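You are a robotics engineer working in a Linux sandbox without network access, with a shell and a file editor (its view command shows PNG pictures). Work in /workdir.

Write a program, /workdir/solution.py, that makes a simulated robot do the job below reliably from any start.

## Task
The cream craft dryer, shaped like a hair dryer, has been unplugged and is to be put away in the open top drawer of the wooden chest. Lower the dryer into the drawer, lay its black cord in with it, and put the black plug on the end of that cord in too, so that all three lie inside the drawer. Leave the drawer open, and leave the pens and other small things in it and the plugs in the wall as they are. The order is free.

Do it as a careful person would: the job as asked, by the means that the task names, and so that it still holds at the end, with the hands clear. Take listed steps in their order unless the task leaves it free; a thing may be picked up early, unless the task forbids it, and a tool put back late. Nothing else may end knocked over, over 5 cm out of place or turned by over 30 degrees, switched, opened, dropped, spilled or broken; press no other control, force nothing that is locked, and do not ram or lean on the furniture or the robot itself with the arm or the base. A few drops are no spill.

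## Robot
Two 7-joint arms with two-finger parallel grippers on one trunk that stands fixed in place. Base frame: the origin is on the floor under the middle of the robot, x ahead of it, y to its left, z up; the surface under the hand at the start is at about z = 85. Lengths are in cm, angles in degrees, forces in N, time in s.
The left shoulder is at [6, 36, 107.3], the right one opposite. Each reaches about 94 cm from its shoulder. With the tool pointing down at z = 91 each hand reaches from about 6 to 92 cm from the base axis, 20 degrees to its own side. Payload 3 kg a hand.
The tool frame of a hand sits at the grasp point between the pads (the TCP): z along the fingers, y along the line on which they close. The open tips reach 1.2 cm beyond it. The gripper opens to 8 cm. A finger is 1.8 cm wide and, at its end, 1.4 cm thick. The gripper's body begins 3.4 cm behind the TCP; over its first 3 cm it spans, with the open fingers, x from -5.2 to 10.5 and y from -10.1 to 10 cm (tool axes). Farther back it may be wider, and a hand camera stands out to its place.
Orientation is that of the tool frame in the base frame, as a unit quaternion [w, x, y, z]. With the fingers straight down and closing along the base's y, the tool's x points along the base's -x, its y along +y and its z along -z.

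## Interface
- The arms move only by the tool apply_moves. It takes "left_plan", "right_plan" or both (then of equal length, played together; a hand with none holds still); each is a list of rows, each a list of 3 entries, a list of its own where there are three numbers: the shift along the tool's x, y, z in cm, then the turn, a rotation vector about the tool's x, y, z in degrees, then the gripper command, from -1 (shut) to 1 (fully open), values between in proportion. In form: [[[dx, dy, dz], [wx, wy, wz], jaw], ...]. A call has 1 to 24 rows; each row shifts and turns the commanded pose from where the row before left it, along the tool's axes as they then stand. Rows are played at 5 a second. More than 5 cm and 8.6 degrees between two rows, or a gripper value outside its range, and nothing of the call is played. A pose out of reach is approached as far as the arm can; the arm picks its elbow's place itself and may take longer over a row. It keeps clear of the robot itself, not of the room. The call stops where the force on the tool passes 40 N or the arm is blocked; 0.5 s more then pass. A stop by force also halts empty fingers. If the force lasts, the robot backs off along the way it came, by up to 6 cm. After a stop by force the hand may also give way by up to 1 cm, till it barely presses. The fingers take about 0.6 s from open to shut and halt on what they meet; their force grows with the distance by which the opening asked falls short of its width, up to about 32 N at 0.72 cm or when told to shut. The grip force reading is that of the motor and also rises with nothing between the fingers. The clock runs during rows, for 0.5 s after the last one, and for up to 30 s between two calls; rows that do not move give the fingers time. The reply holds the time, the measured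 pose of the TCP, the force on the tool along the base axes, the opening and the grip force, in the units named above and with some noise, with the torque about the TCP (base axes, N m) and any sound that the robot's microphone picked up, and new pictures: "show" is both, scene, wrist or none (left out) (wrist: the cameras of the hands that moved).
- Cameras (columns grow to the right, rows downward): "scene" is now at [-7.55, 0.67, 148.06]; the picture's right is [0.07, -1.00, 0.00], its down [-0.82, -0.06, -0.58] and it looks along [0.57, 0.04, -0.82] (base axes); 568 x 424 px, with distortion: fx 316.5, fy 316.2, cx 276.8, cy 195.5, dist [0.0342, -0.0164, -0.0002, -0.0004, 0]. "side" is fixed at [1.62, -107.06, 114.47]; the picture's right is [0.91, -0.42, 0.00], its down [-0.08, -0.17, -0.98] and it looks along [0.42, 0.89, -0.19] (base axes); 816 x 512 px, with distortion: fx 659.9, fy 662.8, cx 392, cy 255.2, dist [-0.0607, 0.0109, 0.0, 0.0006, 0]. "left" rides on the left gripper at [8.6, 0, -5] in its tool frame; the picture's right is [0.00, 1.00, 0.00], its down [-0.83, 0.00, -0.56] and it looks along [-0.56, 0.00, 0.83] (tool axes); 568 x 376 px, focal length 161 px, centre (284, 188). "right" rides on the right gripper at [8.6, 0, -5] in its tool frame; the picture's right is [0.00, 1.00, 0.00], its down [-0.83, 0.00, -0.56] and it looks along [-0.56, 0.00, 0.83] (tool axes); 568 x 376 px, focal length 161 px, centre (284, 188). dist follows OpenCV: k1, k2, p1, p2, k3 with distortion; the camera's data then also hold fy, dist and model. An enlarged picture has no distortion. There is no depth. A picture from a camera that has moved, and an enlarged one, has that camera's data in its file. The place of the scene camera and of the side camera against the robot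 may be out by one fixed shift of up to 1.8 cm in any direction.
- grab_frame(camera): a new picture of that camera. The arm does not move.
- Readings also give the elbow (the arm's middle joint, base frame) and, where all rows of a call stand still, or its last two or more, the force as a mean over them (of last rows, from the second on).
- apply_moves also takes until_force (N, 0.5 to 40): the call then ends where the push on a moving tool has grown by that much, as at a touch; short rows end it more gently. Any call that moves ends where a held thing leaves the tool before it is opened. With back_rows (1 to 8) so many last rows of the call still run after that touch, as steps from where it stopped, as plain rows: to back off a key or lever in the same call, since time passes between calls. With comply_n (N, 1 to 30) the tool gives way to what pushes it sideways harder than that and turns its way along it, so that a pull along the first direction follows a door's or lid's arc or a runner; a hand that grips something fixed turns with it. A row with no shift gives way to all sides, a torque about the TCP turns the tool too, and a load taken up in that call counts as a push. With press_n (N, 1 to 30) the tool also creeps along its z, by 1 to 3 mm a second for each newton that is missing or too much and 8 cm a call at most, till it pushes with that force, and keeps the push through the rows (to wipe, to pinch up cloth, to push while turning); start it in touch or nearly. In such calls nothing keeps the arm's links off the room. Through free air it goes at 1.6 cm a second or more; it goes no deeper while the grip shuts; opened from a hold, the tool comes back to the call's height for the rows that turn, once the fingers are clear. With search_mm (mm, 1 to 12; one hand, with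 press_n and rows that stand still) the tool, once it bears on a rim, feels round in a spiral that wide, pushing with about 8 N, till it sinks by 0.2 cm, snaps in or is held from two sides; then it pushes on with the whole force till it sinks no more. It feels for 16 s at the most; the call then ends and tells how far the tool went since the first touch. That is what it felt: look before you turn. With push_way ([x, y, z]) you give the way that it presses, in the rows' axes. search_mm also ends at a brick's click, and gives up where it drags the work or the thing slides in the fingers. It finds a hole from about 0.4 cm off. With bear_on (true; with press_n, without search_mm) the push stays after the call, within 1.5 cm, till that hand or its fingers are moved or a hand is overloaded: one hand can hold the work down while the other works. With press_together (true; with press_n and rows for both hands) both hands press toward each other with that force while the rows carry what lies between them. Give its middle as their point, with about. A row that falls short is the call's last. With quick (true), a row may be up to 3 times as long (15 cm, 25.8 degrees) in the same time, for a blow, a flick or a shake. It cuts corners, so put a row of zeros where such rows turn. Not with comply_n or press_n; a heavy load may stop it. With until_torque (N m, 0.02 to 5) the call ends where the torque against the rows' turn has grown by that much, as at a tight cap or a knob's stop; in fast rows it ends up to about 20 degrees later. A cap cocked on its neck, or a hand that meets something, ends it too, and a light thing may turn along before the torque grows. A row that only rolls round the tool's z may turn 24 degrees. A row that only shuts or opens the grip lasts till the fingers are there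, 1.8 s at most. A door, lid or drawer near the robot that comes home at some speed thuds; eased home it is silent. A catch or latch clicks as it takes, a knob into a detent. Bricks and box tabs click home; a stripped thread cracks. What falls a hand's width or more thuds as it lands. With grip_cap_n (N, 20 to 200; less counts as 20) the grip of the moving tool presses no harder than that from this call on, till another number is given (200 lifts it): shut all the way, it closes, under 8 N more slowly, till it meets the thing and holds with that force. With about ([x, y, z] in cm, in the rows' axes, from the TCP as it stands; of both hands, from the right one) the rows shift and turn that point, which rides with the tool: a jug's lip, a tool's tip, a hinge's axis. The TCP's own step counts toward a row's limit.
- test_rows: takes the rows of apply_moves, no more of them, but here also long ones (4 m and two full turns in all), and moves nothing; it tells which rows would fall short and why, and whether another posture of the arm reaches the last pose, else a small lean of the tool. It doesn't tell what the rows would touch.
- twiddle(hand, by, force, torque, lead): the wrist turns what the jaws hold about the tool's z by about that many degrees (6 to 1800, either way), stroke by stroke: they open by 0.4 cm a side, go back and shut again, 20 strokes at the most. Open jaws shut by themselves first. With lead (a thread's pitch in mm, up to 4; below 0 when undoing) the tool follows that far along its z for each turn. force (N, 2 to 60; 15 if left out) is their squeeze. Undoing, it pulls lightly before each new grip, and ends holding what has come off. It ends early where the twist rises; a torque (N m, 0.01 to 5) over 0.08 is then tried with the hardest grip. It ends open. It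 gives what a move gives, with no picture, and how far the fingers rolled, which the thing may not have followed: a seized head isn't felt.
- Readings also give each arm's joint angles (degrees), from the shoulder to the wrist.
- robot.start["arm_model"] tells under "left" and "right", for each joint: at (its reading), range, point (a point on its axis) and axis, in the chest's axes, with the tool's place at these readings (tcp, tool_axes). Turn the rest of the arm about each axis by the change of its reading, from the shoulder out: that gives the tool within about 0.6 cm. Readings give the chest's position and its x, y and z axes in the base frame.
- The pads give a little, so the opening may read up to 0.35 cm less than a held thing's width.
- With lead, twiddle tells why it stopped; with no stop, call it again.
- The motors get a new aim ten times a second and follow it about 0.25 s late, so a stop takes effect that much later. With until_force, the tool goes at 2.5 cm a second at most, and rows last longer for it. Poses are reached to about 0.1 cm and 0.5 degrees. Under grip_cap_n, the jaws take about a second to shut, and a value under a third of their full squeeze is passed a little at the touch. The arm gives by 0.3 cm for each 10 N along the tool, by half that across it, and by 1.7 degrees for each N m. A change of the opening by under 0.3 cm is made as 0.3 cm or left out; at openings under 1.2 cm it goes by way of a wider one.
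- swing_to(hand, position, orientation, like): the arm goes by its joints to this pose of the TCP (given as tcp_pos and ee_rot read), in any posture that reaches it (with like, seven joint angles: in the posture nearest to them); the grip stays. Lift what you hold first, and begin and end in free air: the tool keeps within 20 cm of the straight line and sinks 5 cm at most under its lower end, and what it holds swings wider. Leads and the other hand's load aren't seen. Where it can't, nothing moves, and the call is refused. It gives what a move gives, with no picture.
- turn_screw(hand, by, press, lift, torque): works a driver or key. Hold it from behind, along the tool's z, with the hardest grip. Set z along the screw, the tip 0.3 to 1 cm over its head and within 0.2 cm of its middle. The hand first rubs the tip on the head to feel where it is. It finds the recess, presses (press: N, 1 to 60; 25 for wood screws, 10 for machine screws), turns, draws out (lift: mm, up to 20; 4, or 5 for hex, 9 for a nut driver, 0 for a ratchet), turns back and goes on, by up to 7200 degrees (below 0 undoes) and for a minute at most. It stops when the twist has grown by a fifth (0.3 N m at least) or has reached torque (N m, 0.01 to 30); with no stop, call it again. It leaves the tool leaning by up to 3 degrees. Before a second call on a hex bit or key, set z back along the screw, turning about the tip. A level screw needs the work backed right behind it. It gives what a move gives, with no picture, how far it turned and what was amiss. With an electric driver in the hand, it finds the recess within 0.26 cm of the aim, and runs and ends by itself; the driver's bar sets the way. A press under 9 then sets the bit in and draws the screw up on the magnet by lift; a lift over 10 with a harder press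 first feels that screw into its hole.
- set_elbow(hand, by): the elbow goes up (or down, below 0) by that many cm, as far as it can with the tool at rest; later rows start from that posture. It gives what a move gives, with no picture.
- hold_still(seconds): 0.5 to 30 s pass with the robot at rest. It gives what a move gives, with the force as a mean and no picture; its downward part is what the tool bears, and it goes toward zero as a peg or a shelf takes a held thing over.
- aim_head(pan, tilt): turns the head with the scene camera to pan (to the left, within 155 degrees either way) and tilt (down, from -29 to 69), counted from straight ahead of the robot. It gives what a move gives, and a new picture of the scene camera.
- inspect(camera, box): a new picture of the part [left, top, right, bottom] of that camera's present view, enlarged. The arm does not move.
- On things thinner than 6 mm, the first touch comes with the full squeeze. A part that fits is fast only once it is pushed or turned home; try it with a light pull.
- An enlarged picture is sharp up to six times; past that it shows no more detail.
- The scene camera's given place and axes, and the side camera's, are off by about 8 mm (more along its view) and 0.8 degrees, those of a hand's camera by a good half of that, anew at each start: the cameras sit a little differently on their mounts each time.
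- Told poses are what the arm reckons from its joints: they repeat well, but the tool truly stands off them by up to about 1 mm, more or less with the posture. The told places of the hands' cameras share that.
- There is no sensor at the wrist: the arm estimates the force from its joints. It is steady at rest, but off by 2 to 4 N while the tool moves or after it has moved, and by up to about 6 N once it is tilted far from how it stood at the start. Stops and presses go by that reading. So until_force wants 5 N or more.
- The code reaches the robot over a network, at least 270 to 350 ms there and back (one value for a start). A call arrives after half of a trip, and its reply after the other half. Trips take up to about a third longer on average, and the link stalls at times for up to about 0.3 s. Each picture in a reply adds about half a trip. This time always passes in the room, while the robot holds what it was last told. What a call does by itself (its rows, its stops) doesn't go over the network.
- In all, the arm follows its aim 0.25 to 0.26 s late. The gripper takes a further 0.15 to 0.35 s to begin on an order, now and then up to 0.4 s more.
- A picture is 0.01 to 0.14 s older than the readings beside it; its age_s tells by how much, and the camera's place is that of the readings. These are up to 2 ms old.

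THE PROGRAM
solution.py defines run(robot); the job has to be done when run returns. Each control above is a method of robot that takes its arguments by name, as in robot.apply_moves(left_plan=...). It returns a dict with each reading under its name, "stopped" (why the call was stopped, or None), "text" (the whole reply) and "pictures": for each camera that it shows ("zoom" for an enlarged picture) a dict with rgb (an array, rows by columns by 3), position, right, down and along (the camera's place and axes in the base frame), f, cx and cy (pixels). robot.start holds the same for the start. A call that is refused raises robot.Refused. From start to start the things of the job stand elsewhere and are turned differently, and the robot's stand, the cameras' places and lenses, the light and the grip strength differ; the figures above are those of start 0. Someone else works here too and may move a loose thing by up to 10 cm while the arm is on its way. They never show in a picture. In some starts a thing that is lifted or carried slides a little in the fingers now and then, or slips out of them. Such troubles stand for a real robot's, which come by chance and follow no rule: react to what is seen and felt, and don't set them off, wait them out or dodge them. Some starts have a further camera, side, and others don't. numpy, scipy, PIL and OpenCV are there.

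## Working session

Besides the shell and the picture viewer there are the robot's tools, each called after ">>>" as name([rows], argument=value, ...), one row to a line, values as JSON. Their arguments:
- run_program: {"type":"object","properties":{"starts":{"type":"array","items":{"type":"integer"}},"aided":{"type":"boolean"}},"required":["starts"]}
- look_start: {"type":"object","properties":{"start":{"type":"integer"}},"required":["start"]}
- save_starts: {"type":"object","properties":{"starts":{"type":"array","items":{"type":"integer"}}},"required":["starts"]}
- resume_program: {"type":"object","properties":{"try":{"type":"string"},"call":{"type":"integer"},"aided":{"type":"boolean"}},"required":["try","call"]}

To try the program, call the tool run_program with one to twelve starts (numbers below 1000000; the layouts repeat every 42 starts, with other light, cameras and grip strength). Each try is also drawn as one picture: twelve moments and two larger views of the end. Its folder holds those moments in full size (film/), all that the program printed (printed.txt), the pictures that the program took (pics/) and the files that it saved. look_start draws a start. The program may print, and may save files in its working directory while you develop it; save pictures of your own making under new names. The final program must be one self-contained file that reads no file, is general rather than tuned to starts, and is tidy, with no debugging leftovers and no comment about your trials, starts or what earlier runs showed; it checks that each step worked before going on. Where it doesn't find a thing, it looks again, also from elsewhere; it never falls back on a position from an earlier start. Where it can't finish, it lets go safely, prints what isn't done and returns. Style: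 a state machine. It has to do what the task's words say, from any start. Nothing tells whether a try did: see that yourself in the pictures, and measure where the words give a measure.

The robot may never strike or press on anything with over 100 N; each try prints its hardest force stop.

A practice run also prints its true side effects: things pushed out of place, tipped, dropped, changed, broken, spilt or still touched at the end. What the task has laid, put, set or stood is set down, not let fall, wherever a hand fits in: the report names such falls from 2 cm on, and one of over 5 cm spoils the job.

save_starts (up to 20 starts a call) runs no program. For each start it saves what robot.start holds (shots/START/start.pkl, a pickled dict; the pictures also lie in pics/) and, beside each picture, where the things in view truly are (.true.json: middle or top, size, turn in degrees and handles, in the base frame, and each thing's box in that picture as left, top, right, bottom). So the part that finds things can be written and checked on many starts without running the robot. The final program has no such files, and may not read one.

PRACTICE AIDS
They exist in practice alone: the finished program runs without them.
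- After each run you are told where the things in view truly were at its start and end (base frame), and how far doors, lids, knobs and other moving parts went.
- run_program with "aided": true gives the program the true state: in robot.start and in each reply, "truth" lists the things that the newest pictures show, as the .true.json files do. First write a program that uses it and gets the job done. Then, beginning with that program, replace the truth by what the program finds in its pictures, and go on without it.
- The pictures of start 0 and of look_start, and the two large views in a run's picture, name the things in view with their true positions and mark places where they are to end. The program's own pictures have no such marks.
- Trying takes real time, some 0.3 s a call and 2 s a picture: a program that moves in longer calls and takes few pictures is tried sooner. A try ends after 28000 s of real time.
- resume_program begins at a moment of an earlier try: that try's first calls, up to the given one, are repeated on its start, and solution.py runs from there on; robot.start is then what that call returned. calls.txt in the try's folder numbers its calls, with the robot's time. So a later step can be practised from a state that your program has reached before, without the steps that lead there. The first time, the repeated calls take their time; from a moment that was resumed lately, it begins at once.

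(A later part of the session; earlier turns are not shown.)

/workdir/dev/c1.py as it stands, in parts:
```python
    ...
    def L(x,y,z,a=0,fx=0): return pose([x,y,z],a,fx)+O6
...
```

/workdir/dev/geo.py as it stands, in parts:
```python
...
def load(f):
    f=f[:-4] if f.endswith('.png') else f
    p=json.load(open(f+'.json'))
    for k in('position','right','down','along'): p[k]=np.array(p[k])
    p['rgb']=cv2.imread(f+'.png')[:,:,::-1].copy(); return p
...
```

>>> run_program(starts=[4,5,6,9,13,16,19,26,30,33], aided=true)

```text
start 4: the program ran to its end; ended at 36 s after 17 calls; force stops 0; side effects: none; picture: runs/019_start4/film.png
truly, at the start (base frame, cm): craft dryer middle [77.5, -5.1, 90.9], turned 0.0 degrees; top craft chest drawer inside top [49.2, 20.0, 63.6], turned -90.0 degrees; craft dryer cord middle [56.4, 3.4, 81.4]; craft dryer plug middle [56.4, 33.6, 86.9], turned -14.0 degrees; light box power button middle [63.8, -14.5, 87.2], slid to -0.0 (shut 0.0, open 0.2); dryer switch middle [73.8, -7.8, 91.5], slid to 0.0 (shut 0.0, open 1.4); light box middle [77.8, 2.0, 86.1], turned -90.0 degrees; desk fan vanes middle [81.1, -49.0, 111.5], turned to 0.0 degrees (shut 0.0, open 180.0); desk fan speed dial middle [78.3, -49.0, 89.7], turned to 0.0 degrees (shut 0.0, open 120.0); light box plug middle [103.8, -14.0, 100.0], turned -90.0 degrees; desk fan middle [85.3, -49.0, 104.9], turned -90.0 degrees; light box cord middle [100.0, -9.0, 87.8]; rubber stamp middle [65.0, 60.0, 88.9], turned 0.0 degrees
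truly, at the end (base frame, cm): craft dryer middle [77.5, -5.1, 90.9], turned 0.0 degrees; top craft chest drawer inside top [49.2, 20.0, 63.6], turned -90.0 degrees; craft dryer cord middle [56.4, 3.4, 81.4]; craft dryer plug middle [56.4, 33.6, 86.9], turned -14.0 degrees; dryer switch middle [73.8, -7.8, 91.5], slid to 0.0 (shut 0.0, open 1.4); light box middle [77.8, 2.0, 86.1], turned -90.0 degrees; light box power button middle [63.8, -14.5, 87.2], slid to -0.0 (shut 0.0, open 0.2); light box cord middle [100.0, -9.0, 87.8]; light box plug middle [103.8, -14.0, 100.0], turned -90.0 degrees; highlighter middle [61.1, 4.7, 64.4], turned -95.0 degrees; rubber stamp middle [65.0, 60.0, 88.9], turned 0.0 degrees; desk lamp plug middle [103.8, 26.0, 100.0], turned -90.0 degrees; desk lamp cord middle [98.8, 30.9, 87.7]; pencil middle [40.5, 41.2, 63.9], turned -121.0 degrees; eraser middle [51.9, -7.1, 64.1], turned -91.0 degrees; marker pen middle [50.4, 14.4, 64.5], turned -88.0 degrees
truly, parts that move: light box power button slides from 0 (shut) to 2 (open) mm: -0 at the start, -0 to -0 on the way, -0 at the end; dryer switch slides from 0 (shut) to 14 (open) mm: 0 at the start, 0 to 0 on the way, 0 at the end; desk fan vanes turns from 0 (shut) to 180 (open) degrees: 0 at the start, 0 to 0 on the way, 0 at the end; desk fan speed dial turns from 0 (shut) to 120 (open) degrees: 0 at the start, 0 to 0 on the way, 0 at the end; top craft chest drawer slides from 0 (shut) to 393 (open) mm: 300 at the start, 300 to 300 on the way, 300 at the end; desk lamp switch slides from 0 (shut) to 2 (open) mm: -0 at the start, -0 to -0 on the way, -0 at the end

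start 5: the program ran to its end; ended at 36 s after 17 calls; force stops 0; side effects: none; picture: runs/019_start5/film.png
truly, at the start (base frame, cm): craft dryer middle [77.5, -10.1, 90.9], turned 0.0 degrees; top craft chest drawer inside top [49.2, 15.0, 63.6], turned -90.0 degrees; craft dryer cord middle [58.3, 4.6, 85.1]; craft dryer plug middle [59.8, 24.8, 87.1], turned 165.0 degrees; dryer switch middle [73.8, -12.8, 91.5], slid to 0.0 (shut 0.0, open 1.4); light box power button middle [63.8, -19.5, 87.2], slid to -0.0 (shut 0.0, open 0.2); light box middle [77.8, -3.0, 86.1], turned -90.0 degrees; rubber stamp middle [65.0, 55.0, 88.9], turned 0.0 degrees; light box plug middle [103.8, -19.0, 100.0], turned -90.0 degrees; desk lamp middle [80.9, 45.0, 107.8], turned -90.0 degrees; light box cord middle [100.0, -14.0, 87.8]; desk fan vanes middle [81.1, -54.0, 111.5], turned to 0.0 degrees (shut 0.0, open 180.0); desk lamp switch middle [88.1, 40.3, 87.2], slid to -0.0 (shut 0.0, open 0.2); top craft chest drawer middle [42.5, 15.0, 68.1], slid to 30.0 (shut 0.0, open 39.3)
truly, at the end (base frame, cm): craft dryer middle [77.5, -10.1, 90.9], turned 0.0 degrees; top craft chest drawer inside top [49.2, 15.0, 63.6], turned -90.0 degrees; craft dryer cord middle [58.3, 4.6, 85.1]; craft dryer plug middle [59.8, 24.8, 87.1], turned 165.0 degrees; dryer switch middle [73.8, -12.8, 91.5], slid to 0.0 (shut 0.0, open 1.4); light box middle [77.8, -3.0, 86.1], turned -90.0 degrees; light box power button middle [63.8, -19.5, 87.2], slid to -0.0 (shut 0.0, open 0.2); light box cord middle [100.0, -14.0, 87.8]; light box plug middle [103.8, -19.0, 100.0], turned -90.0 degrees; rubber stamp middle [65.0, 55.0, 88.9], turned 0.0 degrees; highlighter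 middle [61.1, -0.3, 64.4], turned -95.0 degrees; desk lamp plug middle [103.8, 21.0, 100.0], turned -90.0 degrees; desk lamp cord middle [98.8, 25.9, 87.7]; eraser middle [51.9, -12.1, 64.1], turned -91.0 degrees; pencil middle [40.5, 36.2, 63.9], turned -121.0 degrees; marker pen middle [50.4, 9.4, 64.5], turned -88.0 degrees
truly, parts that move: dryer switch slides from 0 (shut) to 14 (open) mm: 0 at the start, 0 to 0 on the way, 0 at the end; light box power button slides from 0 (shut) to 2 (open) mm: -0 at the start, -0 to -0 on the way, -0 at the end; desk fan vanes turns from 0 (shut) to 180 (open) degrees: 0 at the start, 0 to 0 on the way, 0 at the end; desk lamp switch slides from 0 (shut) to 2 (open) mm: -0 at the start, -0 to -0 on the way, -0 at the end; top craft chest drawer slides from 0 (shut) to 393 (open) mm: 300 at the start, 300 to 300 on the way, 300 at the end

start 6: the program ran to its end; ended at 35 s after 17 calls; force stops 0; side effects: none; picture: runs/019_start6/film.png
truly, at the start (base frame, cm): craft dryer middle [77.5, -10.1, 90.9], turned 0.0 degrees; top craft chest drawer inside top [49.2, 15.0, 63.6], turned -90.0 degrees; craft dryer cord middle [73.5, 5.7, 87.2]; craft dryer plug middle [84.7, 28.4, 86.9], turned 86.0 degrees; dryer switch middle [73.8, -12.8, 91.5], slid to 0.0 (shut 0.0, open 1.4); light box power button middle [63.8, -19.5, 87.2], slid to -0.0 (shut 0.0, open 0.2); light box middle [77.8, -3.0, 86.1], turned -90.0 degrees; desk lamp middle [80.9, 45.0, 107.8], turned -90.0 degrees; rubber stamp middle [65.0, 55.0, 88.9], turned 0.0 degrees; light box plug middle [103.8, -19.0, 100.0], turned -90.0 degrees; desk lamp switch middle [88.1, 40.3, 87.2], slid to -0.0 (shut 0.0, open 0.2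); light box cord middle [100.0, -14.0, 87.8]; desk fan vanes middle [81.1, -54.0, 111.5], turned to 0.0 degrees (shut 0.0, open 180.0); desk lamp cord middle [98.8, 25.9, 87.7]; desk lamp plug middle [103.8, 21.0, 100.0], turned -90.0 degrees; desk fan speed dial middle [78.3, -54.0, 89.7], turned to 0.0 degrees (shut 0.0, open 120.0)
truly, at the end (base frame, cm): craft dryer middle [77.5, -10.1, 90.9], turned 0.0 degrees; top craft chest drawer inside top [49.2, 15.0, 63.6], turned -90.0 degrees; craft dryer cord middle [73.5, 5.7, 87.2]; craft dryer plug middle [84.7, 28.4, 86.9], turned 86.0 degrees; dryer switch middle [73.8, -12.8, 91.5], slid to 0.0 (shut 0.0, open 1.4); light box middle [77.8, -3.0, 86.1], turned -90.0 degrees; light box power button middle [63.8, -19.5, 87.2], slid to -0.0 (shut 0.0, open 0.2); light box cord middle [100.0, -14.0, 87.8]; light box plug middle [103.8, -19.0, 100.0], turned -90.0 degrees; rubber stamp middle [65.0, 55.0, 88.9], turned 0.0 degrees; highlighter middle [61.1, -0.3, 64.4], turned -95.0 degrees; desk lamp plug middle [103.8, 21.0, 100.0], turned -90.0 degrees; desk lamp cord middle [98.8, 25.9, 87.7]; pencil middle [40.5, 36.2, 63.9], turned -121.0 degrees; eraser middle [51.9, -12.1, 64.1], turned -91.0 degrees; marker pen middle [50.4, 9.4, 64.5], turned -88.0 degrees
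truly, parts that move: dryer switch slides from 0 (shut) to 14 (open) mm: 0 at the start, 0 to 0 on the way, 0 at the end; light box power button slides from 0 (shut) to 2 (open) mm: -0 at the start, -0 to -0 on the way, -0 at the end; desk lamp switch slides from 0 (shut) to 2 (open) mm: -0 at the start, -0 to -0 on the way, -0 at the end; desk fan vanes turns from 0 (shut) to 180 (open) degrees: 0 at the start, 0 to 0 on the way, 0 at the end; desk fan speed dial turns from 0 (shut) to 120 (open) degrees: 0 at the start, 0 to 0 on the way, 0 at the end; top craft chest drawer slides from 0 (shut) to 393 (open) mm: 300 at the start, 300 to 300 on the way, 300 at the end

start 9: the program ran to its end; ended at 39 s after 17 calls; force stops 0; side effects: none; picture: runs/019_start9/film.png
truly, at the start (base frame, cm): craft dryer middle [77.5, -10.1, 90.9], turned 0.0 degrees; top craft chest drawer inside top [49.2, 15.0, 63.6], turned -90.0 degrees; craft dryer cord middle [62.7, -2.1, 86.9]; craft dryer plug middle [76.8, 26.2, 87.0], turned -1.0 degrees; dryer switch middle [73.8, -12.8, 91.5], slid to 0.0 (shut 0.0, open 1.4); light box power button middle [63.8, -19.5, 87.2], slid to -0.0 (shut 0.0, open 0.2); light box middle [77.8, -3.0, 86.1], turned -90.0 degrees; rubber stamp middle [65.0, 55.0, 88.9], turned 0.0 degrees; desk lamp middle [80.9, 45.0, 107.8], turned -90.0 degrees; desk lamp switch middle [88.1, 40.3, 87.2], slid to -0.0 (shut 0.0, open 0.2); light box plug middle [103.8, -19.0, 100.0], turned -90.0 degrees
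truly, at the end (base frame, cm): craft dryer middle [77.5, -10.1, 90.9], turned 0.0 degrees; top craft chest drawer inside top [49.2, 15.0, 63.6], turned -90.0 degrees; craft dryer cord middle [62.7, -2.1, 86.9]; craft dryer plug middle [76.8, 26.2, 87.0], turned -1.0 degrees; dryer switch middle [73.8, -12.8, 91.5], slid to 0.0 (shut 0.0, open 1.4); light box middle [77.8, -3.0, 86.1], turned -90.0 degrees; light box power button middle [63.8, -19.5, 87.2], slid to -0.0 (shut 0.0, open 0.2); light box cord middle [100.0, -14.0, 87.8]; light box plug middle [103.8, -19.0, 100.0], turned -90.0 degrees; rubber stamp middle [65.0, 55.0, 88.9], turned 0.0 degrees; highlighter middle [61.1, -0.3, 64.4], turned -95.0 degrees; desk lamp plug middle [103.8, 21.0, 100.0], turned -90.0 degrees; desk lamp cord middle [98.8, 25.9, 87.7]; eraser middle [51.9, -12.1, 64.1], turned -91.0 degrees; pencil middle [40.5, 36.2, 63.9], turned -121.0 degrees; marker pen middle [50.4, 9.4, 64.5], turned -88.0 degrees
truly, parts that move: dryer switch slides from 0 (shut) to 14 (open) mm: 0 at the start, 0 to 0 on the way, 0 at the end; light box power button slides from 0 (shut) to 2 (open) mm: -0 at the start, -0 to -0 on the way, -0 at the end; desk lamp switch slides from 0 (shut) to 2 (open) mm: -0 at the start, -0 to -0 on the way, -0 at the end; top craft chest drawer slides from 0 (shut) to 393 (open) mm: 300 at the start, 300 to 300 on the way, 300 at the end

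start 13: the program ran to its end; ended at 33 s after 17 calls; force stops 0; side effects: none; picture: runs/019_start13/film.png
truly, at the start (base frame, cm): craft dryer middle [77.5, -15.1, 90.9], turned 0.0 degrees; top craft chest drawer inside top [49.2, 10.0, 63.6], turned -90.0 degrees; craft dryer cord middle [75.7, 2.3, 87.3]; craft dryer plug middle [87.2, 27.3, 86.9], turned 89.0 degrees; light box power button middle [63.8, -24.5, 87.2], slid to -0.0 (shut 0.0, open 0.2); dryer switch middle [73.8, -17.8, 91.5], slid to 0.0 (shut 0.0, open 1.4); rubber stamp middle [65.0, 50.0, 88.9], turned 0.0 degrees; desk lamp middle [80.9, 40.0, 107.8], turned -90.0 degrees; light box middle [77.8, -8.0, 86.1], turned -90.0 degrees; top craft chest drawer middle [42.5, 10.0, 68.1], slid to 30.0 (shut 0.0, open 39.3); art brush middle [61.3, 18.5, 64.0], turned -89.0 degrees; pencil middle [40.5, 31.2, 63.9], turned -121.0 degrees; eraser middle [60.8, 42.0, 64.1], turned -61.0 degrees
truly, at the end (base frame, cm): craft dryer middle [77.5, -15.1, 90.9], turned 0.0 degrees; top craft chest drawer inside top [49.2, 10.0, 63.6], turned -90.0 degrees; craft dryer cord middle [75.7, 2.3, 87.3]; craft dryer plug middle [87.2, 27.3, 86.9], turned 89.0 degrees; dryer switch middle [73.8, -17.8, 91.5], slid to 0.0 (shut 0.0, open 1.4); light box middle [77.8, -8.0, 86.1], turned -90.0 degrees; light box power button middle [63.8, -24.5, 87.2], slid to -0.0 (shut 0.0, open 0.2); light box cord middle [100.0, -19.0, 87.8]; light box plug middle [103.8, -24.0, 100.0], turned -90.0 degrees; rubber stamp middle [65.0, 50.0, 88.9], turned 0.0 degrees; highlighter middle [61.1, -5.3, 64.4], turned -95.0 degrees; desk lamp plug middle [103.8, 16.0, 100.0], turned -90.0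 degrees; desk lamp cord middle [98.8, 20.9, 87.7]; eraser middle [51.9, -17.1, 64.1], turned -91.0 degrees; pencil middle [40.5, 31.2, 63.9], turned -121.0 degrees; marker pen middle [50.4, 4.4, 64.5], turned -88.0 degrees
truly, parts that move: light box power button slides from 0 (shut) to 2 (open) mm: -0 at the start, -0 to -0 on the way, -0 at the end; dryer switch slides from 0 (shut) to 14 (open) mm: 0 at the start, 0 to 0 on the way, 0 at the end; top craft chest drawer slides from 0 (shut) to 393 (open) mm: 300 at the start, 300 to 300 on the way, 300 at the end; desk lamp switch slides from 0 (shut) to 2 (open) mm: -0 at the start, -0 to -0 on the way, -0 at the end

start 16: the program ran to its end; ended at 35 s after 17 calls; force stops 0; side effects: none; picture: runs/019_start16/film.png
truly, at the start (base frame, cm): craft dryer middle [77.5, -10.1, 90.9], turned 0.0 degrees; top craft chest drawer inside top [49.2, 15.0, 63.6], turned -90.0 degrees; craft dryer cord middle [68.3, 3.1, 88.8]; craft dryer plug middle [84.2, 28.1, 86.8], turned 77.0 degrees; light box power button middle [63.8, -19.5, 87.2], slid to -0.0 (shut 0.0, open 0.2); dryer switch middle [73.8, -12.8, 91.5], slid to 0.0 (shut 0.0, open 1.4); rubber stamp middle [65.0, 55.0, 88.9], turned 0.0 degrees; desk lamp middle [80.9, 45.0, 107.8], turned -90.0 degrees; light box middle [77.8, -3.0, 86.1], turned -90.0 degrees; desk lamp switch middle [88.1, 40.3, 87.2], slid to -0.0 (shut 0.0, open 0.2); desk fan vanes middle [81.1, -54.0, 111.5], turned to 0.0 degrees (shut 0.0, open 180.0)
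truly, at the end (base frame, cm): craft dryer middle [77.5, -10.1, 90.9], turned 0.0 degrees; top craft chest drawer inside top [49.2, 15.0, 63.6], turned -90.0 degrees; craft dryer cord middle [68.3, 3.1, 88.8]; craft dryer plug middle [84.2, 28.1, 86.8], turned 77.0 degrees; dryer switch middle [73.8, -12.8, 91.5], slid to 0.0 (shut 0.0, open 1.4); light box middle [77.8, -3.0, 86.1], turned -90.0 degrees; light box power button middle [63.8, -19.5, 87.2], slid to -0.0 (shut 0.0, open 0.2); light box cord middle [100.0, -14.0, 87.8]; light box plug middle [103.8, -19.0, 100.0], turned -90.0 degrees; rubber stamp middle [65.0, 55.0, 88.9], turned 0.0 degrees; highlighter middle [61.1, -0.3, 64.4], turned -95.0 degrees; desk lamp plug middle [103.8, 21.0, 100.0], turned -90.0 degrees; desk lamp cord middle [98.8, 25.9, 87.7]; pencil middle [40.5, 36.2, 63.9], turned -121.0 degrees; eraser middle [51.9, -12.1, 64.1], turned -91.0 degrees; marker pen middle [50.4, 9.4, 64.5], turned -88.0 degrees
truly, parts that move: light box power button slides from 0 (shut) to 2 (open) mm: -0 at the start, -0 to -0 on the way, -0 at the end; dryer switch slides from 0 (shut) to 14 (open) mm: 0 at the start, 0 to 0 on the way, 0 at the end; desk lamp switch slides from 0 (shut) to 2 (open) mm: -0 at the start, -0 to -0 on the way, -0 at the end; desk fan vanes turns from 0 (shut) to 180 (open) degrees: 0 at the start, 0 to 0 on the way, 0 at the end; top craft chest drawer slides from 0 (shut) to 393 (open) mm: 300 at the start, 300 to 300 on the way, 300 at the end

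start 19: the program ran to its end; ended at 35 s after 17 calls; force stops 0; side effects: none; picture: runs/019_start19/film.png
truly, at the start (base frame, cm): craft dryer middle [77.5, -5.1, 90.9], turned 0.0 degrees; top craft chest drawer inside top [49.2, 20.0, 63.6], turned -90.0 degrees; craft dryer cord middle [67.2, 10.0, 87.5]; craft dryer plug middle [86.8, 34.9, 87.1], turned -102.0 degrees; light box power button middle [63.8, -14.5, 87.2], slid to -0.0 (shut 0.0, open 0.2); dryer switch middle [73.8, -7.8, 91.5], slid to 0.0 (shut 0.0, open 1.4); light box middle [77.8, 2.0, 86.1], turned -90.0 degrees; rubber stamp middle [65.0, 60.0, 88.9], turned 0.0 degrees; desk lamp middle [80.9, 50.0, 107.8], turned -90.0 degrees; eraser middle [51.9, -7.1, 64.1], turned -91.0 degrees; light box plug middle [103.8, -14.0, 100.0], turned -90.0 degrees; light box cord middle [100.0, -9.0, 87.8]; desk fan vanes middle [81.1, -49.0, 111.5], turned to 0.0 degrees (shut 0.0, open 180.0); pencil middle [40.5, 41.2, 63.9], turned -121.0 degrees; top craft chest drawer middle [42.5, 20.0, 68.1], slid to 30.0 (shut 0.0, open 39.3); highlighter middle [61.1, 4.7, 64.4], turned -95.0 degrees
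truly, at the end (base frame, cm): craft dryer middle [77.5, -5.1, 90.9], turned 0.0 degrees; top craft chest drawer inside top [49.2, 20.0, 63.6], turned -90.0 degrees; craft dryer cord middle [67.2, 10.0, 87.5]; craft dryer plug middle [86.8, 34.9, 87.1], turned -102.0 degrees; dryer switch middle [73.8, -7.8, 91.5], slid to 0.0 (shut 0.0, open 1.4); light box middle [77.8, 2.0, 86.1], turned -90.0 degrees; light box power button middle [63.8, -14.5, 87.2], slid to -0.0 (shut 0.0, open 0.2); light box cord middle [100.0, -9.0, 87.8]; light box plug middle [103.8, -14.0, 100.0], turned -90.0 degrees; highlighter middle [61.1, 4.7, 64.4], turned -95.0 degrees; rubber stamp middle [65.0, 60.0, 88.9], turned 0.0 degrees; desk lamp plug middle [103.8, 26.0, 100.0], turned -90.0 degrees; desk lamp cord middle [98.8, 30.9, 87.7]; pencil middle [40.5, 41.2, 63.9], turned -121.0 degrees; eraser middle [51.9, -7.1, 64.1], turned -91.0 degrees; marker pen middle [50.4, 14.4, 64.5], turned -88.0 degrees
truly, parts that move: light box power button slides from 0 (shut) to 2 (open) mm: -0 at the start, -0 to -0 on the way, -0 at the end; dryer switch slides from 0 (shut) to 14 (open) mm: 0 at the start, 0 to 0 on the way, 0 at the end; desk fan vanes turns from 0 (shut) to 180 (open) degrees: 0 at the start, 0 to 0 on the way, 0 at the end; top craft chest drawer slides from 0 (shut) to 393 (open) mm: 300 at the start, 300 to 300 on the way, 300 at the end; desk lamp switch slides from 0 (shut) to 2 (open) mm: -0 at the start, -0 to -0 on the way, -0 at the end

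start 26: the program ran to its end; ended at 38 s after 18 calls; force stops 0; side effects: none; picture: runs/019_start26/film.png
truly, at the start (base frame, cm): craft dryer middle [77.5, -15.1, 90.9], turned 0.0 degrees; top craft chest drawer inside top [49.2, 10.0, 63.6], turned -90.0 degrees; craft dryer cord middle [73.2, 4.2, 87.1]; craft dryer plug middle [83.5, 25.8, 86.9], turned 158.0 degrees; rubber stamp middle [65.0, 50.0, 88.9], turned 0.0 degrees; desk lamp middle [80.9, 40.0, 107.8], turned -90.0 degrees; desk lamp switch middle [88.1, 35.3, 87.2], slid to -0.0 (shut 0.0, open 0.2); desk fan vanes middle [81.1, -59.0, 111.5], turned to 0.0 degrees (shut 0.0, open 180.0); desk fan speed dial middle [78.3, -59.0, 89.7], turned to 0.0 degrees (shut 0.0, open 120.0); top craft chest drawer middle [42.5, 10.0, 68.1], slid to 30.0 (shut 0.0, open 39.3)
truly, at the end (base frame, cm): craft dryer middle [77.5, -15.1, 90.9], turned 0.0 degrees; top craft chest drawer inside top [49.2, 10.0, 63.6], turned -90.0 degrees; craft dryer cord middle [73.2, 4.2, 87.1]; craft dryer plug middle [83.5, 25.8, 86.9], turned 158.0 degrees; dryer switch middle [73.8, -17.8, 91.5], slid to 0.0 (shut 0.0, open 1.4); light box middle [77.8, -8.0, 86.1], turned -90.0 degrees; light box power button middle [63.8, -24.5, 87.2], slid to -0.0 (shut 0.0, open 0.2); light box cord middle [100.0, -19.0, 87.8]; light box plug middle [103.8, -24.0, 100.0], turned -90.0 degrees; rubber stamp middle [65.0, 50.0, 88.9], turned 0.0 degrees; highlighter middle [61.1, -5.3, 64.4], turned -95.0 degrees; desk lamp plug middle [103.8, 16.0, 100.0], turned -90.0 degrees; desk lamp cord middle [98.8, 20.9, 87.7]; eraser middle [51.9, -17.1, 64.1], turned -91.0 degrees; pencil middle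 [40.5, 31.2, 63.9], turned -121.0 degrees; marker pen middle [50.4, 4.4, 64.5], turned -88.0 degrees
truly, parts that move: desk lamp switch slides from 0 (shut) to 2 (open) mm: -0 at the start, -0 to -0 on the way, -0 at the end; desk fan vanes turns from 0 (shut) to 180 (open) degrees: 0 at the start, 0 to 0 on the way, 0 at the end; desk fan speed dial turns from 0 (shut) to 120 (open) degrees: 0 at the start, 0 to 0 on the way, 0 at the end; top craft chest drawer slides from 0 (shut) to 393 (open) mm: 300 at the start, 300 to 300 on the way, 300 at the end; light box power button slides from 0 (shut) to 2 (open) mm: -0 at the start, -0 to -0 on the way, -0 at the end; dryer switch slides from 0 (shut) to 14 (open) mm: 0 at the start, 0 to 0 on the way, 0 at the end

start 30: the program ran to its end; ended at 29 s after 17 calls; force stops 0; side effects: none; picture: runs/019_start30/film.png
truly, at the start (base frame, cm): craft dryer middle [77.5, -15.1, 90.9], turned 0.0 degrees; top craft chest drawer inside top [49.2, 10.0, 63.6], turned -90.0 degrees; craft dryer cord middle [57.5, -1.0, 85.1]; craft dryer plug middle [57.2, 29.4, 87.2], turned -149.0 degrees; light box power button middle [63.8, -24.5, 87.2], slid to -0.0 (shut 0.0, open 0.2); dryer switch middle [73.8, -17.8, 91.5], slid to 0.0 (shut 0.0, open 1.4); light box middle [77.8, -8.0, 86.1], turned -90.0 degrees; desk fan vanes middle [81.1, -59.0, 111.5], turned to 0.0 degrees (shut 0.0, open 180.0); rubber stamp middle [65.0, 50.0, 88.9], turned 0.0 degrees; eraser middle [51.9, -17.1, 64.1], turned -91.0 degrees
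truly, at the end (base frame, cm): craft dryer middle [77.5, -15.1, 90.9], turned 0.0 degrees; top craft chest drawer inside top [49.2, 10.0, 63.6], turned -90.0 degrees; craft dryer cord middle [57.5, -1.0, 85.1]; craft dryer plug middle [57.2, 29.4, 87.2], turned -149.0 degrees; dryer switch middle [73.8, -17.8, 91.5], slid to 0.0 (shut 0.0, open 1.4); light box middle [77.8, -8.0, 86.1], turned -90.0 degrees; light box power button middle [63.8, -24.5, 87.2], slid to -0.0 (shut 0.0, open 0.2); light box cord middle [100.0, -19.0, 87.8]; light box plug middle [103.8, -24.0, 100.0], turned -90.0 degrees; rubber stamp middle [65.0, 50.0, 88.9], turned 0.0 degrees; highlighter middle [61.1, -5.3, 64.4], turned -95.0 degrees; desk lamp plug middle [103.8, 16.0, 100.0], turned -90.0 degrees; desk lamp cord middle [98.8, 20.9, 87.7]; eraser middle [51.9, -17.1, 64.1], turned -91.0 degrees; pencil middle [40.5, 31.2, 63.9], turned -121.0 degrees; marker pen middle [50.4, 4.4, 64.5], turned -88.0 degrees
truly, parts that move: light box power button slides from 0 (shut) to 2 (open) mm: -0 at the start, -0 to -0 on the way, -0 at the end; dryer switch slides from 0 (shut) to 14 (open) mm: 0 at the start, 0 to 0 on the way, 0 at the end; desk fan vanes turns from 0 (shut) to 180 (open) degrees: 0 at the start, 0 to 0 on the way, 0 at the end; top craft chest drawer slides from 0 (shut) to 393 (open) mm: 300 at the start, 300 to 300 on the way, 300 at the end; desk lamp switch slides from 0 (shut) to 2 (open) mm: -0 at the start, -0 to -0 on the way, -0 at the end

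start 33: the program ran to its end; ended at 32 s after 17 calls; force stops 0; side effects: none; picture: runs/019_start33/film.png
truly, at the start (base frame, cm): craft dryer middle [77.5, -15.1, 90.9], turned 0.0 degrees; top craft chest drawer inside top [49.2, 10.0, 63.6], turned -90.0 degrees; craft dryer cord middle [57.7, -18.4, 84.6]; craft dryer plug middle [57.8, 0.6, 87.1], turned 26.0 degrees; light box power button middle [63.8, -24.5, 87.2], slid to -0.0 (shut 0.0, open 0.2); dryer switch middle [73.8, -17.8, 91.5], slid to 0.0 (shut 0.0, open 1.4); light box middle [77.8, -8.0, 86.1], turned -90.0 degrees; top craft chest drawer middle [42.5, 10.0, 68.1], slid to 30.0 (shut 0.0, open 39.3); desk fan vanes middle [81.1, -59.0, 111.5], turned to 0.0 degrees (shut 0.0, open 180.0); rubber stamp middle [65.0, 50.0, 88.9], turned 0.0 degrees; desk fan speed dial middle [78.3, -59.0, 89.7], turned to 0.0 degrees (shut 0.0, open 120.0); eraser middle [51.9, -17.1, 64.1], turned -91.0 degrees; pencil middle [40.5, 31.2, 63.9], turned -121.0 degrees; desk fan middle [85.3, -59.0, 104.9], turned -90.0 degrees; marker pen middle [50.4, 4.4, 64.5], turned -88.0 degrees
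truly, at the end (base frame, cm): craft dryer middle [77.5, -15.1, 90.9], turned 0.0 degrees; top craft chest drawer inside top [49.2, 10.0, 63.6], turned -90.0 degrees; craft dryer cord middle [57.7, -18.4, 84.6]; craft dryer plug middle [57.8, 0.6, 87.1], turned 26.0 degrees; dryer switch middle [73.8, -17.8, 91.5], slid to 0.0 (shut 0.0, open 1.4); light box middle [77.8, -8.0, 86.1], turned -90.0 degrees; light box power button middle [63.8, -24.5, 87.2], slid to -0.0 (shut 0.0, open 0.2); light box cord middle [100.0, -19.0, 87.8]; light box plug middle [103.8, -24.0, 100.0], turned -90.0 degrees; rubber stamp middle [65.0, 50.0, 88.9], turned 0.0 degrees; highlighter middle [61.1, -5.3, 64.4], turned -95.0 degrees; desk lamp plug middle [103.8, 16.0, 100.0], turned -90.0 degrees; desk lamp cord middle [98.8, 20.9, 87.7]; eraser middle [51.9, -17.1, 64.1], turned -91.0 degrees; pencil middle [40.5, 31.2, 63.9], turned -121.0 degrees; marker pen middle [50.4, 4.4, 64.5], turned -88.0 degrees
truly, parts that move: light box power button slides from 0 (shut) to 2 (open) mm: -0 at the start, -0 to -0 on the way, -0 at the end; dryer switch slides from 0 (shut) to 14 (open) mm: 0 at the start, 0 to 0 on the way, 0 at the end; top craft chest drawer slides from 0 (shut) to 393 (open) mm: 300 at the start, 300 to 300 on the way, 300 at the end; desk fan vanes turns from 0 (shut) to 180 (open) degrees: 0 at the start, 0 to 0 on the way, 0 at the end; desk fan speed dial turns from 0 (shut) to 120 (open) degrees: 0 at the start, 0 to 0 on the way, 0 at the end
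```

```bash
cd /workdir; cat runs/019_*/log.txt; cat > dev/show.py <<'EOF'
import pickle,sys,glob,cv2,numpy as np
def data(s,run='019'): return pickle.load(open(f'/workdir/runs/{run}_start{s}/data.pkl','rb'))
def tile(ims,cols,W,out='/workdir/dev/t.png',labels=None):
    o=[]
    for i,im in enumerate(ims):
        if im.dtype!=np.uint8: im=np.clip(im*127+128,0,255).astype(np.uint8)
        if im.ndim==2: im=np.dstack([im]*3)
        k=W/im.shape[1]; im=cv2.resize(np.ascontiguousarray(im[:,:,::-1]),(W,int(im.shape[0]*k)),interpolation=cv2.INTER_AREA if k<1 else cv2.INTER_LINEAR)
        if labels: cv2.putText(im,str(labels[i]),(3,14),0,.45,(0,0,255),1)
        o.append(im)
    rows=[]
    for i in range(0,len(o),cols):
        r=o[i:i+cols]; H=max(a.shape[0] for a in r)
        r=[np.vstack([a,np.zeros((H-a.shape[0],W,3),np.uint8)]) for a in r]+[np.zeros((H,W,3),np.uint8)]*(cols-len(r))
        rows.append(np.hstack(r))
    cv2.imwrite(out,np.vstack(rows))
EOF
cd dev; python3 -c "
from show import *
ims=[];L=[]
for s in (13,16,30,33):
    D=data(s)
    for n,c in (('scene','scene'),('over','left'),('plug8','left'),('dryerB','right')):
        ims.append(D[n]['pictures'][c]['rgb']); L.append(f'{s} {n}')
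tile(ims,4,440,labels=L)
print({k:v for k,v in D['scene_plug']['pictures']['zoom'].items() if k!='rgb'},D['scene_plug']['pictures']['zoom']['rgb'].shape, D['plug8z']['pictures']['zoom']['rgb'].shape)
print([k for k in D['over']])
"
```

```text
{'position': array([ -6.36,   1.43, 149.68]), 'right': array([ 0.1417, -0.9899,  0.    ]), 'down': array([-0.7004, -0.1002, -0.7067]), 'along': array([ 0.6995,  0.1001, -0.7076]), 'f': 2685.2, 'cx': -12.7, 'cy': 237.2, 'age_s': 0.033} (421, 568, 3) (376, 568, 3)
['stopped', 'text', 't', 'left_tcp_pos', 'left_ee_rot', 'left_ft_force', 'left_moment', 'left_width', 'left_finger_force', 'left_joint angles', 'left_elbow', 'right_tcp_pos', 'right_ee_rot', 'right_ft_force', 'right_moment', 'right_width', 'right_finger_force', 'right_joint angles', 'right_elbow', "left joints allow a turn about the tool's z of", "right joints allow a turn about the tool's z of", 'chest position', 'chest axes', 'head pan, tilt', 'truth', 'pictures']
```

View /workdir/dev/t.png

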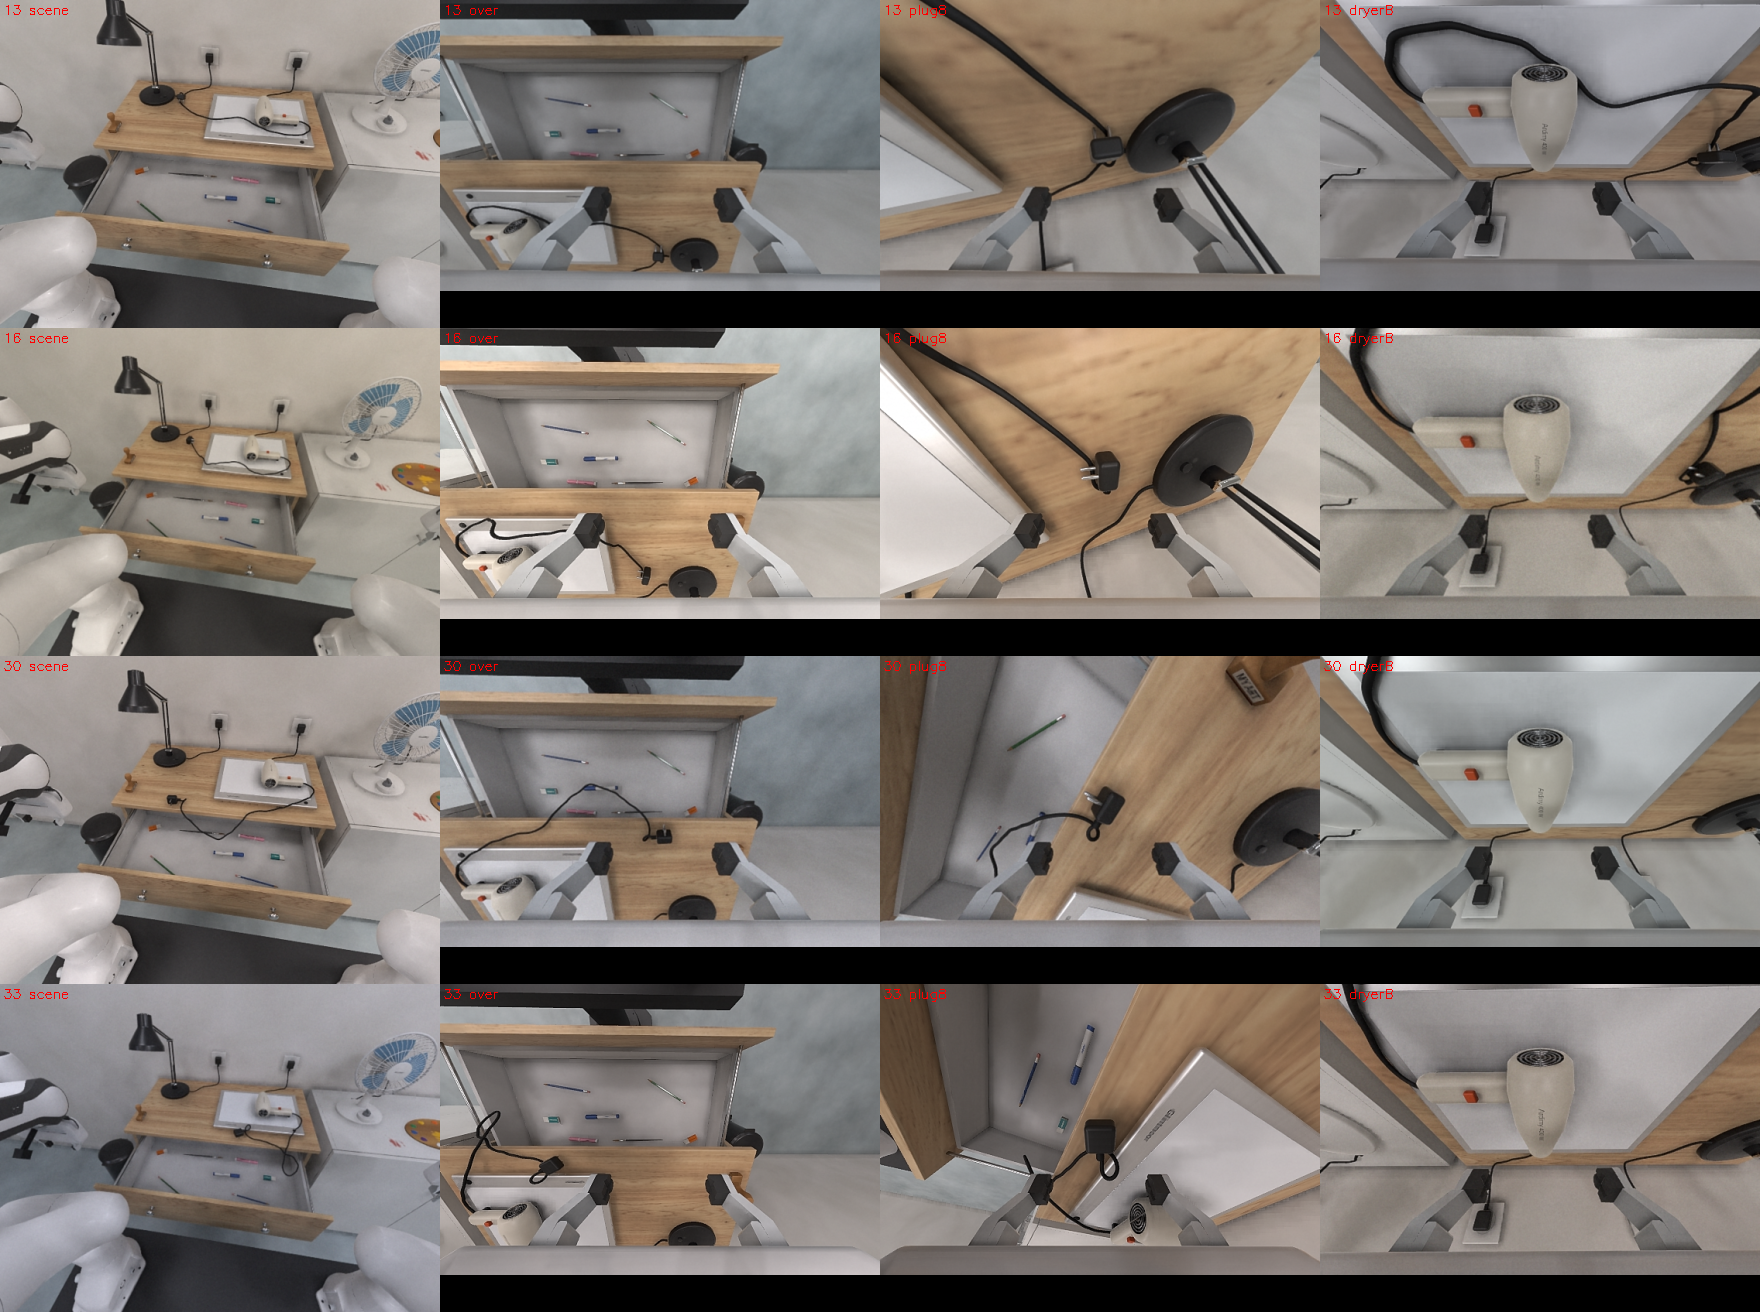

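```bash
cd /workdir/dev; python3 -c "
from show import *
ims=[];L=[]
for s in (4,5,6,9,13,16,19,26,30,33):
    D=data(s)
    for n in ('scene_plug','plug8z','plug4z'):
        ims.append(D[n]['pictures']['zoom']['rgb']); L.append(f'{s} {n}')
    print(s,[ (t['centre'],t['size'],t['yaw'],t['tilt'],t['foot_top_z']) for t in D['scene']['truth'] if t['name']=='craft dryer plug'], D['plug8z']['pictures']['zoom']['f'])
tile(ims,6,280,labels=L)
"
```

```text
4 [([56.4, 33.6, 86.9], [3.6, 4.0, 4.3], -14.0, 28, [84.1, 89.8])] 583.1
5 [([59.8, 24.8, 87.1], [3.6, 4.0, 4.3], 165.0, 17, [84.4, 89.7])] 583.1
6 [([84.7, 28.4, 86.9], [3.6, 4.0, 4.3], 86.0, 30, [84.0, 89.8])] 588.8
9 [([76.8, 26.2, 87.0], [3.6, 4.0, 4.3], -1.0, 26, [84.1, 89.8])] 583.1
13 [([87.2, 27.3, 86.9], [3.6, 4.0, 4.3], 89.0, 30, [84.0, 89.8])] 588.8
16 [([84.2, 28.1, 86.8], [3.6, 4.0, 4.3], 77.0, 88, [84.9, 88.7])] 583.1
19 [([86.8, 34.9, 87.1], [3.6, 4.0, 4.3], -102.0, 4, [84.9, 89.4])] 588.8
26 [([83.5, 25.8, 86.9], [3.6, 4.0, 4.3], 158.0, 29, [84.1, 89.8])] 588.8
30 [([57.2, 29.4, 87.2], [3.6, 4.0, 4.3], -149.0, 98, [85.0, 89.4])] 583.1
33 [([57.8, 0.6, 87.1], [3.6, 4.0, 4.3], 26.0, 2, [84.9, 89.4])] 577.6
```

View /workdir/dev/t.png

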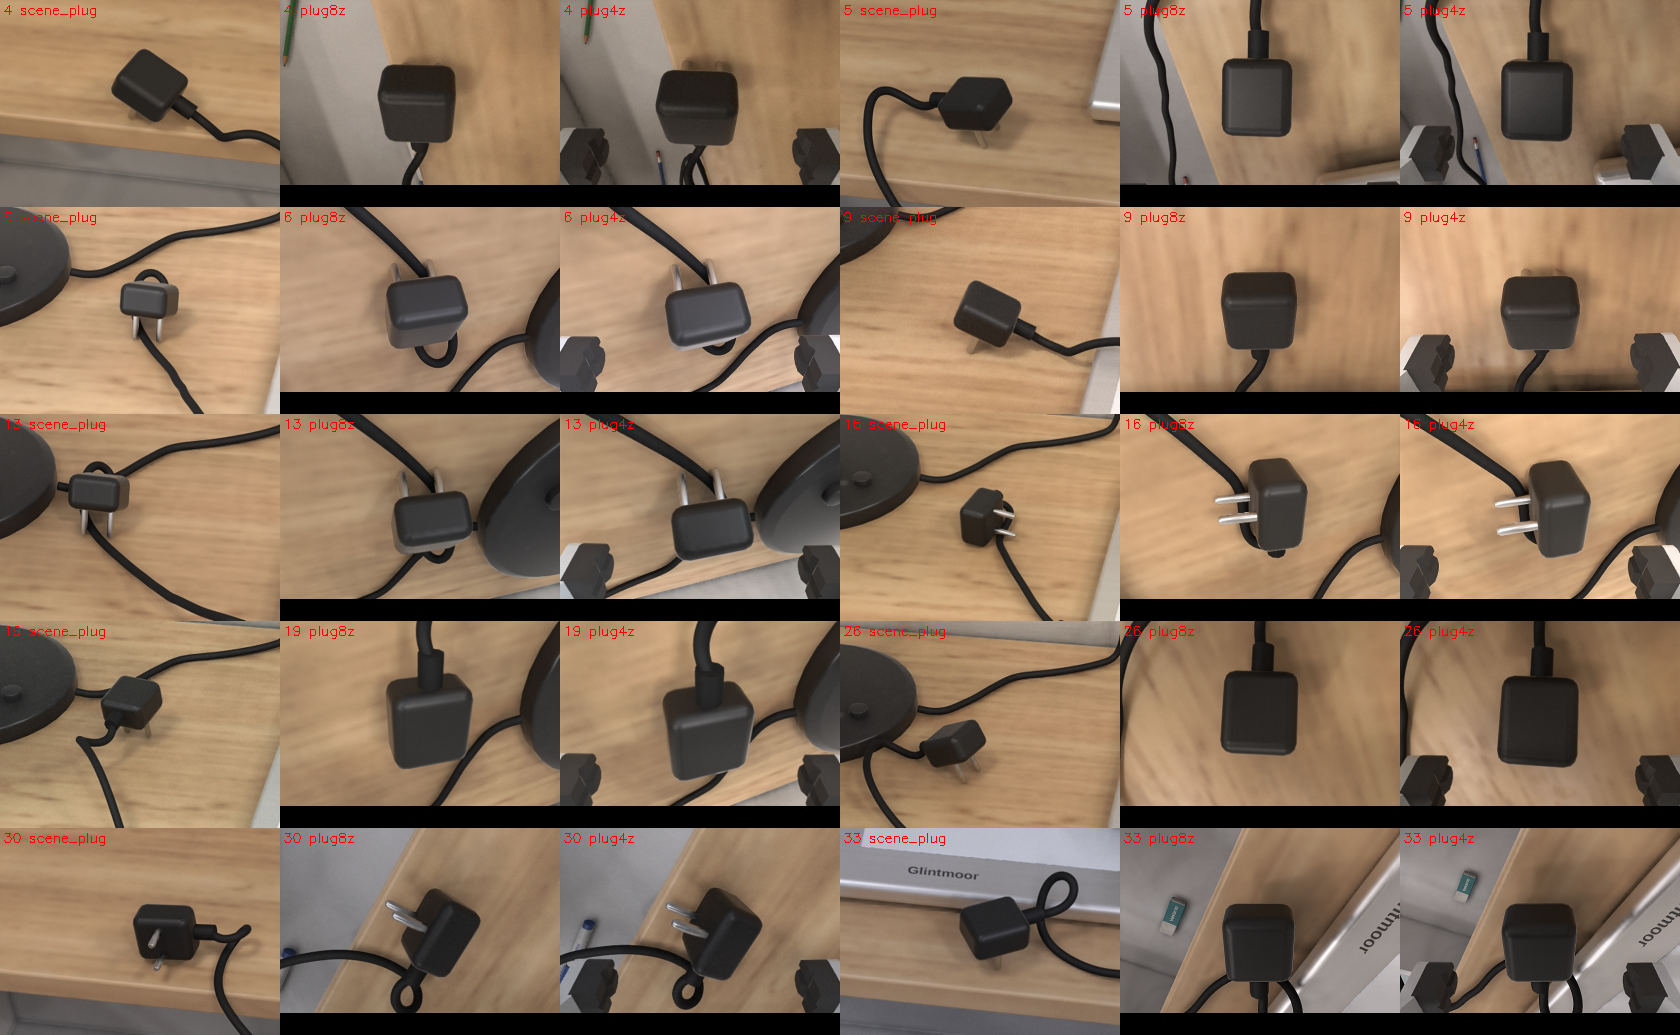

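```bash
cd /workdir/dev; cat > pads.py <<'EOF'
from show import *
res=[];ims=[]
for s in (4,5,6,9,13,16,19,26,30,33):
    D=data(s)
    for h in('left','right'):
        a=np.maximum(D['start']['pictures'][h]['rgb'],D['over']['pictures'][h]['rgb'])
        v=cv2.GaussianBlur(a.max(2).astype(np.float32),(0,0),.8)
        out=[]
        for x0,x1 in((160,250),(318,408)):
            w=v[215:305,x0:x1]; lo=np.percentile(w,4); hi=np.median(w)
            m=(w<(lo+hi)/2).astype(np.uint8); m=cv2.morphologyEx(m,cv2.MORPH_OPEN,np.ones((7,7),np.uint8))
            n,l,st,c=cv2.connectedComponentsWithStats(m); k=1+st[1:,4].argmax()
            out+=[c[k][0]+x0,c[k][1]+215,st[k,4]]
            a=a.copy(); cs,_=cv2.findContours((l==k).astype(np.uint8),0,1); cv2.drawContours(a,cs,-1,(255,0,0),1,offset=(x0,215))
        res.append(out); ims.append(a[205:335,130:438]); print(s,h,np.round(out,1),D['over'][h+'_width'])
print(np.mean(res,0),np.std(res,0))
tile(ims,4,400)
EOF
python3 pads.py
```

```text
4 left [ 197.7  260.5 1197.   363.3  260.9 1162. ] 7.99
4 right [ 205.8  256.4 1134.   369.4  255.5 1180. ] 7.99
5 left [207.5 255.6 882.  354.  255.1 850. ] 8.0
5 right [ 199.2  269.4 1226.   365.6  268.7 1204. ] 8.0
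6 left [ 196.6  263.5 1318.   368.4  262.9 1301. ] 7.99
6 right [ 213.8  262.   987.   368.8  261.1 1058. ] 7.99
9 left [ 203.7  260.1 1089.   362.7  259.2 1089. ] 7.99
9 right [210.4 255.9 958.  360.5 256.4 977. ] 7.99
13 left [ 203.7  262.8 1144.   370.1  264.1 1222. ] 7.99
13 right [ 206.   255.4 1105.   368.6  255.6 1155. ] 7.99
16 left [ 193.5  261.4 1279.   362.6  261.3 1213. ] 8.0
16 right [ 198.3  262.6 1166.   361.8  261.7 1113. ] 8.0
19 left [ 193.   266.7 1408.   372.8  267.6 1414. ] 7.99
19 right [219.3 254.1 826.  363.5 255.8 853. ] 7.99
26 left [ 202.3  266.4 1191.   368.7  266.1 1211. ] 8.0
26 right [ 199.1  263.2 1320.   371.6  264.1 1326. ] 8.0
30 left [ 206.8  261.1 1065.   367.1  261.4 1119. ] 7.99
30 right [ 205.6  267.1 1092.   366.4  266.7 1138. ] 7.99
33 left [207.9 264.8 936.  356.7 265.  928. ] 7.99
33 right [ 203.4  260.4 1214.   370.8  258.7 1257. ] 7.99
[ 203.68960617  261.48546005 1126.85        365.67759227  261.39298859
 1138.5       ] [  6.40524721   4.20206002 149.37947483   4.85080514   4.18409675
 145.12356804]
```

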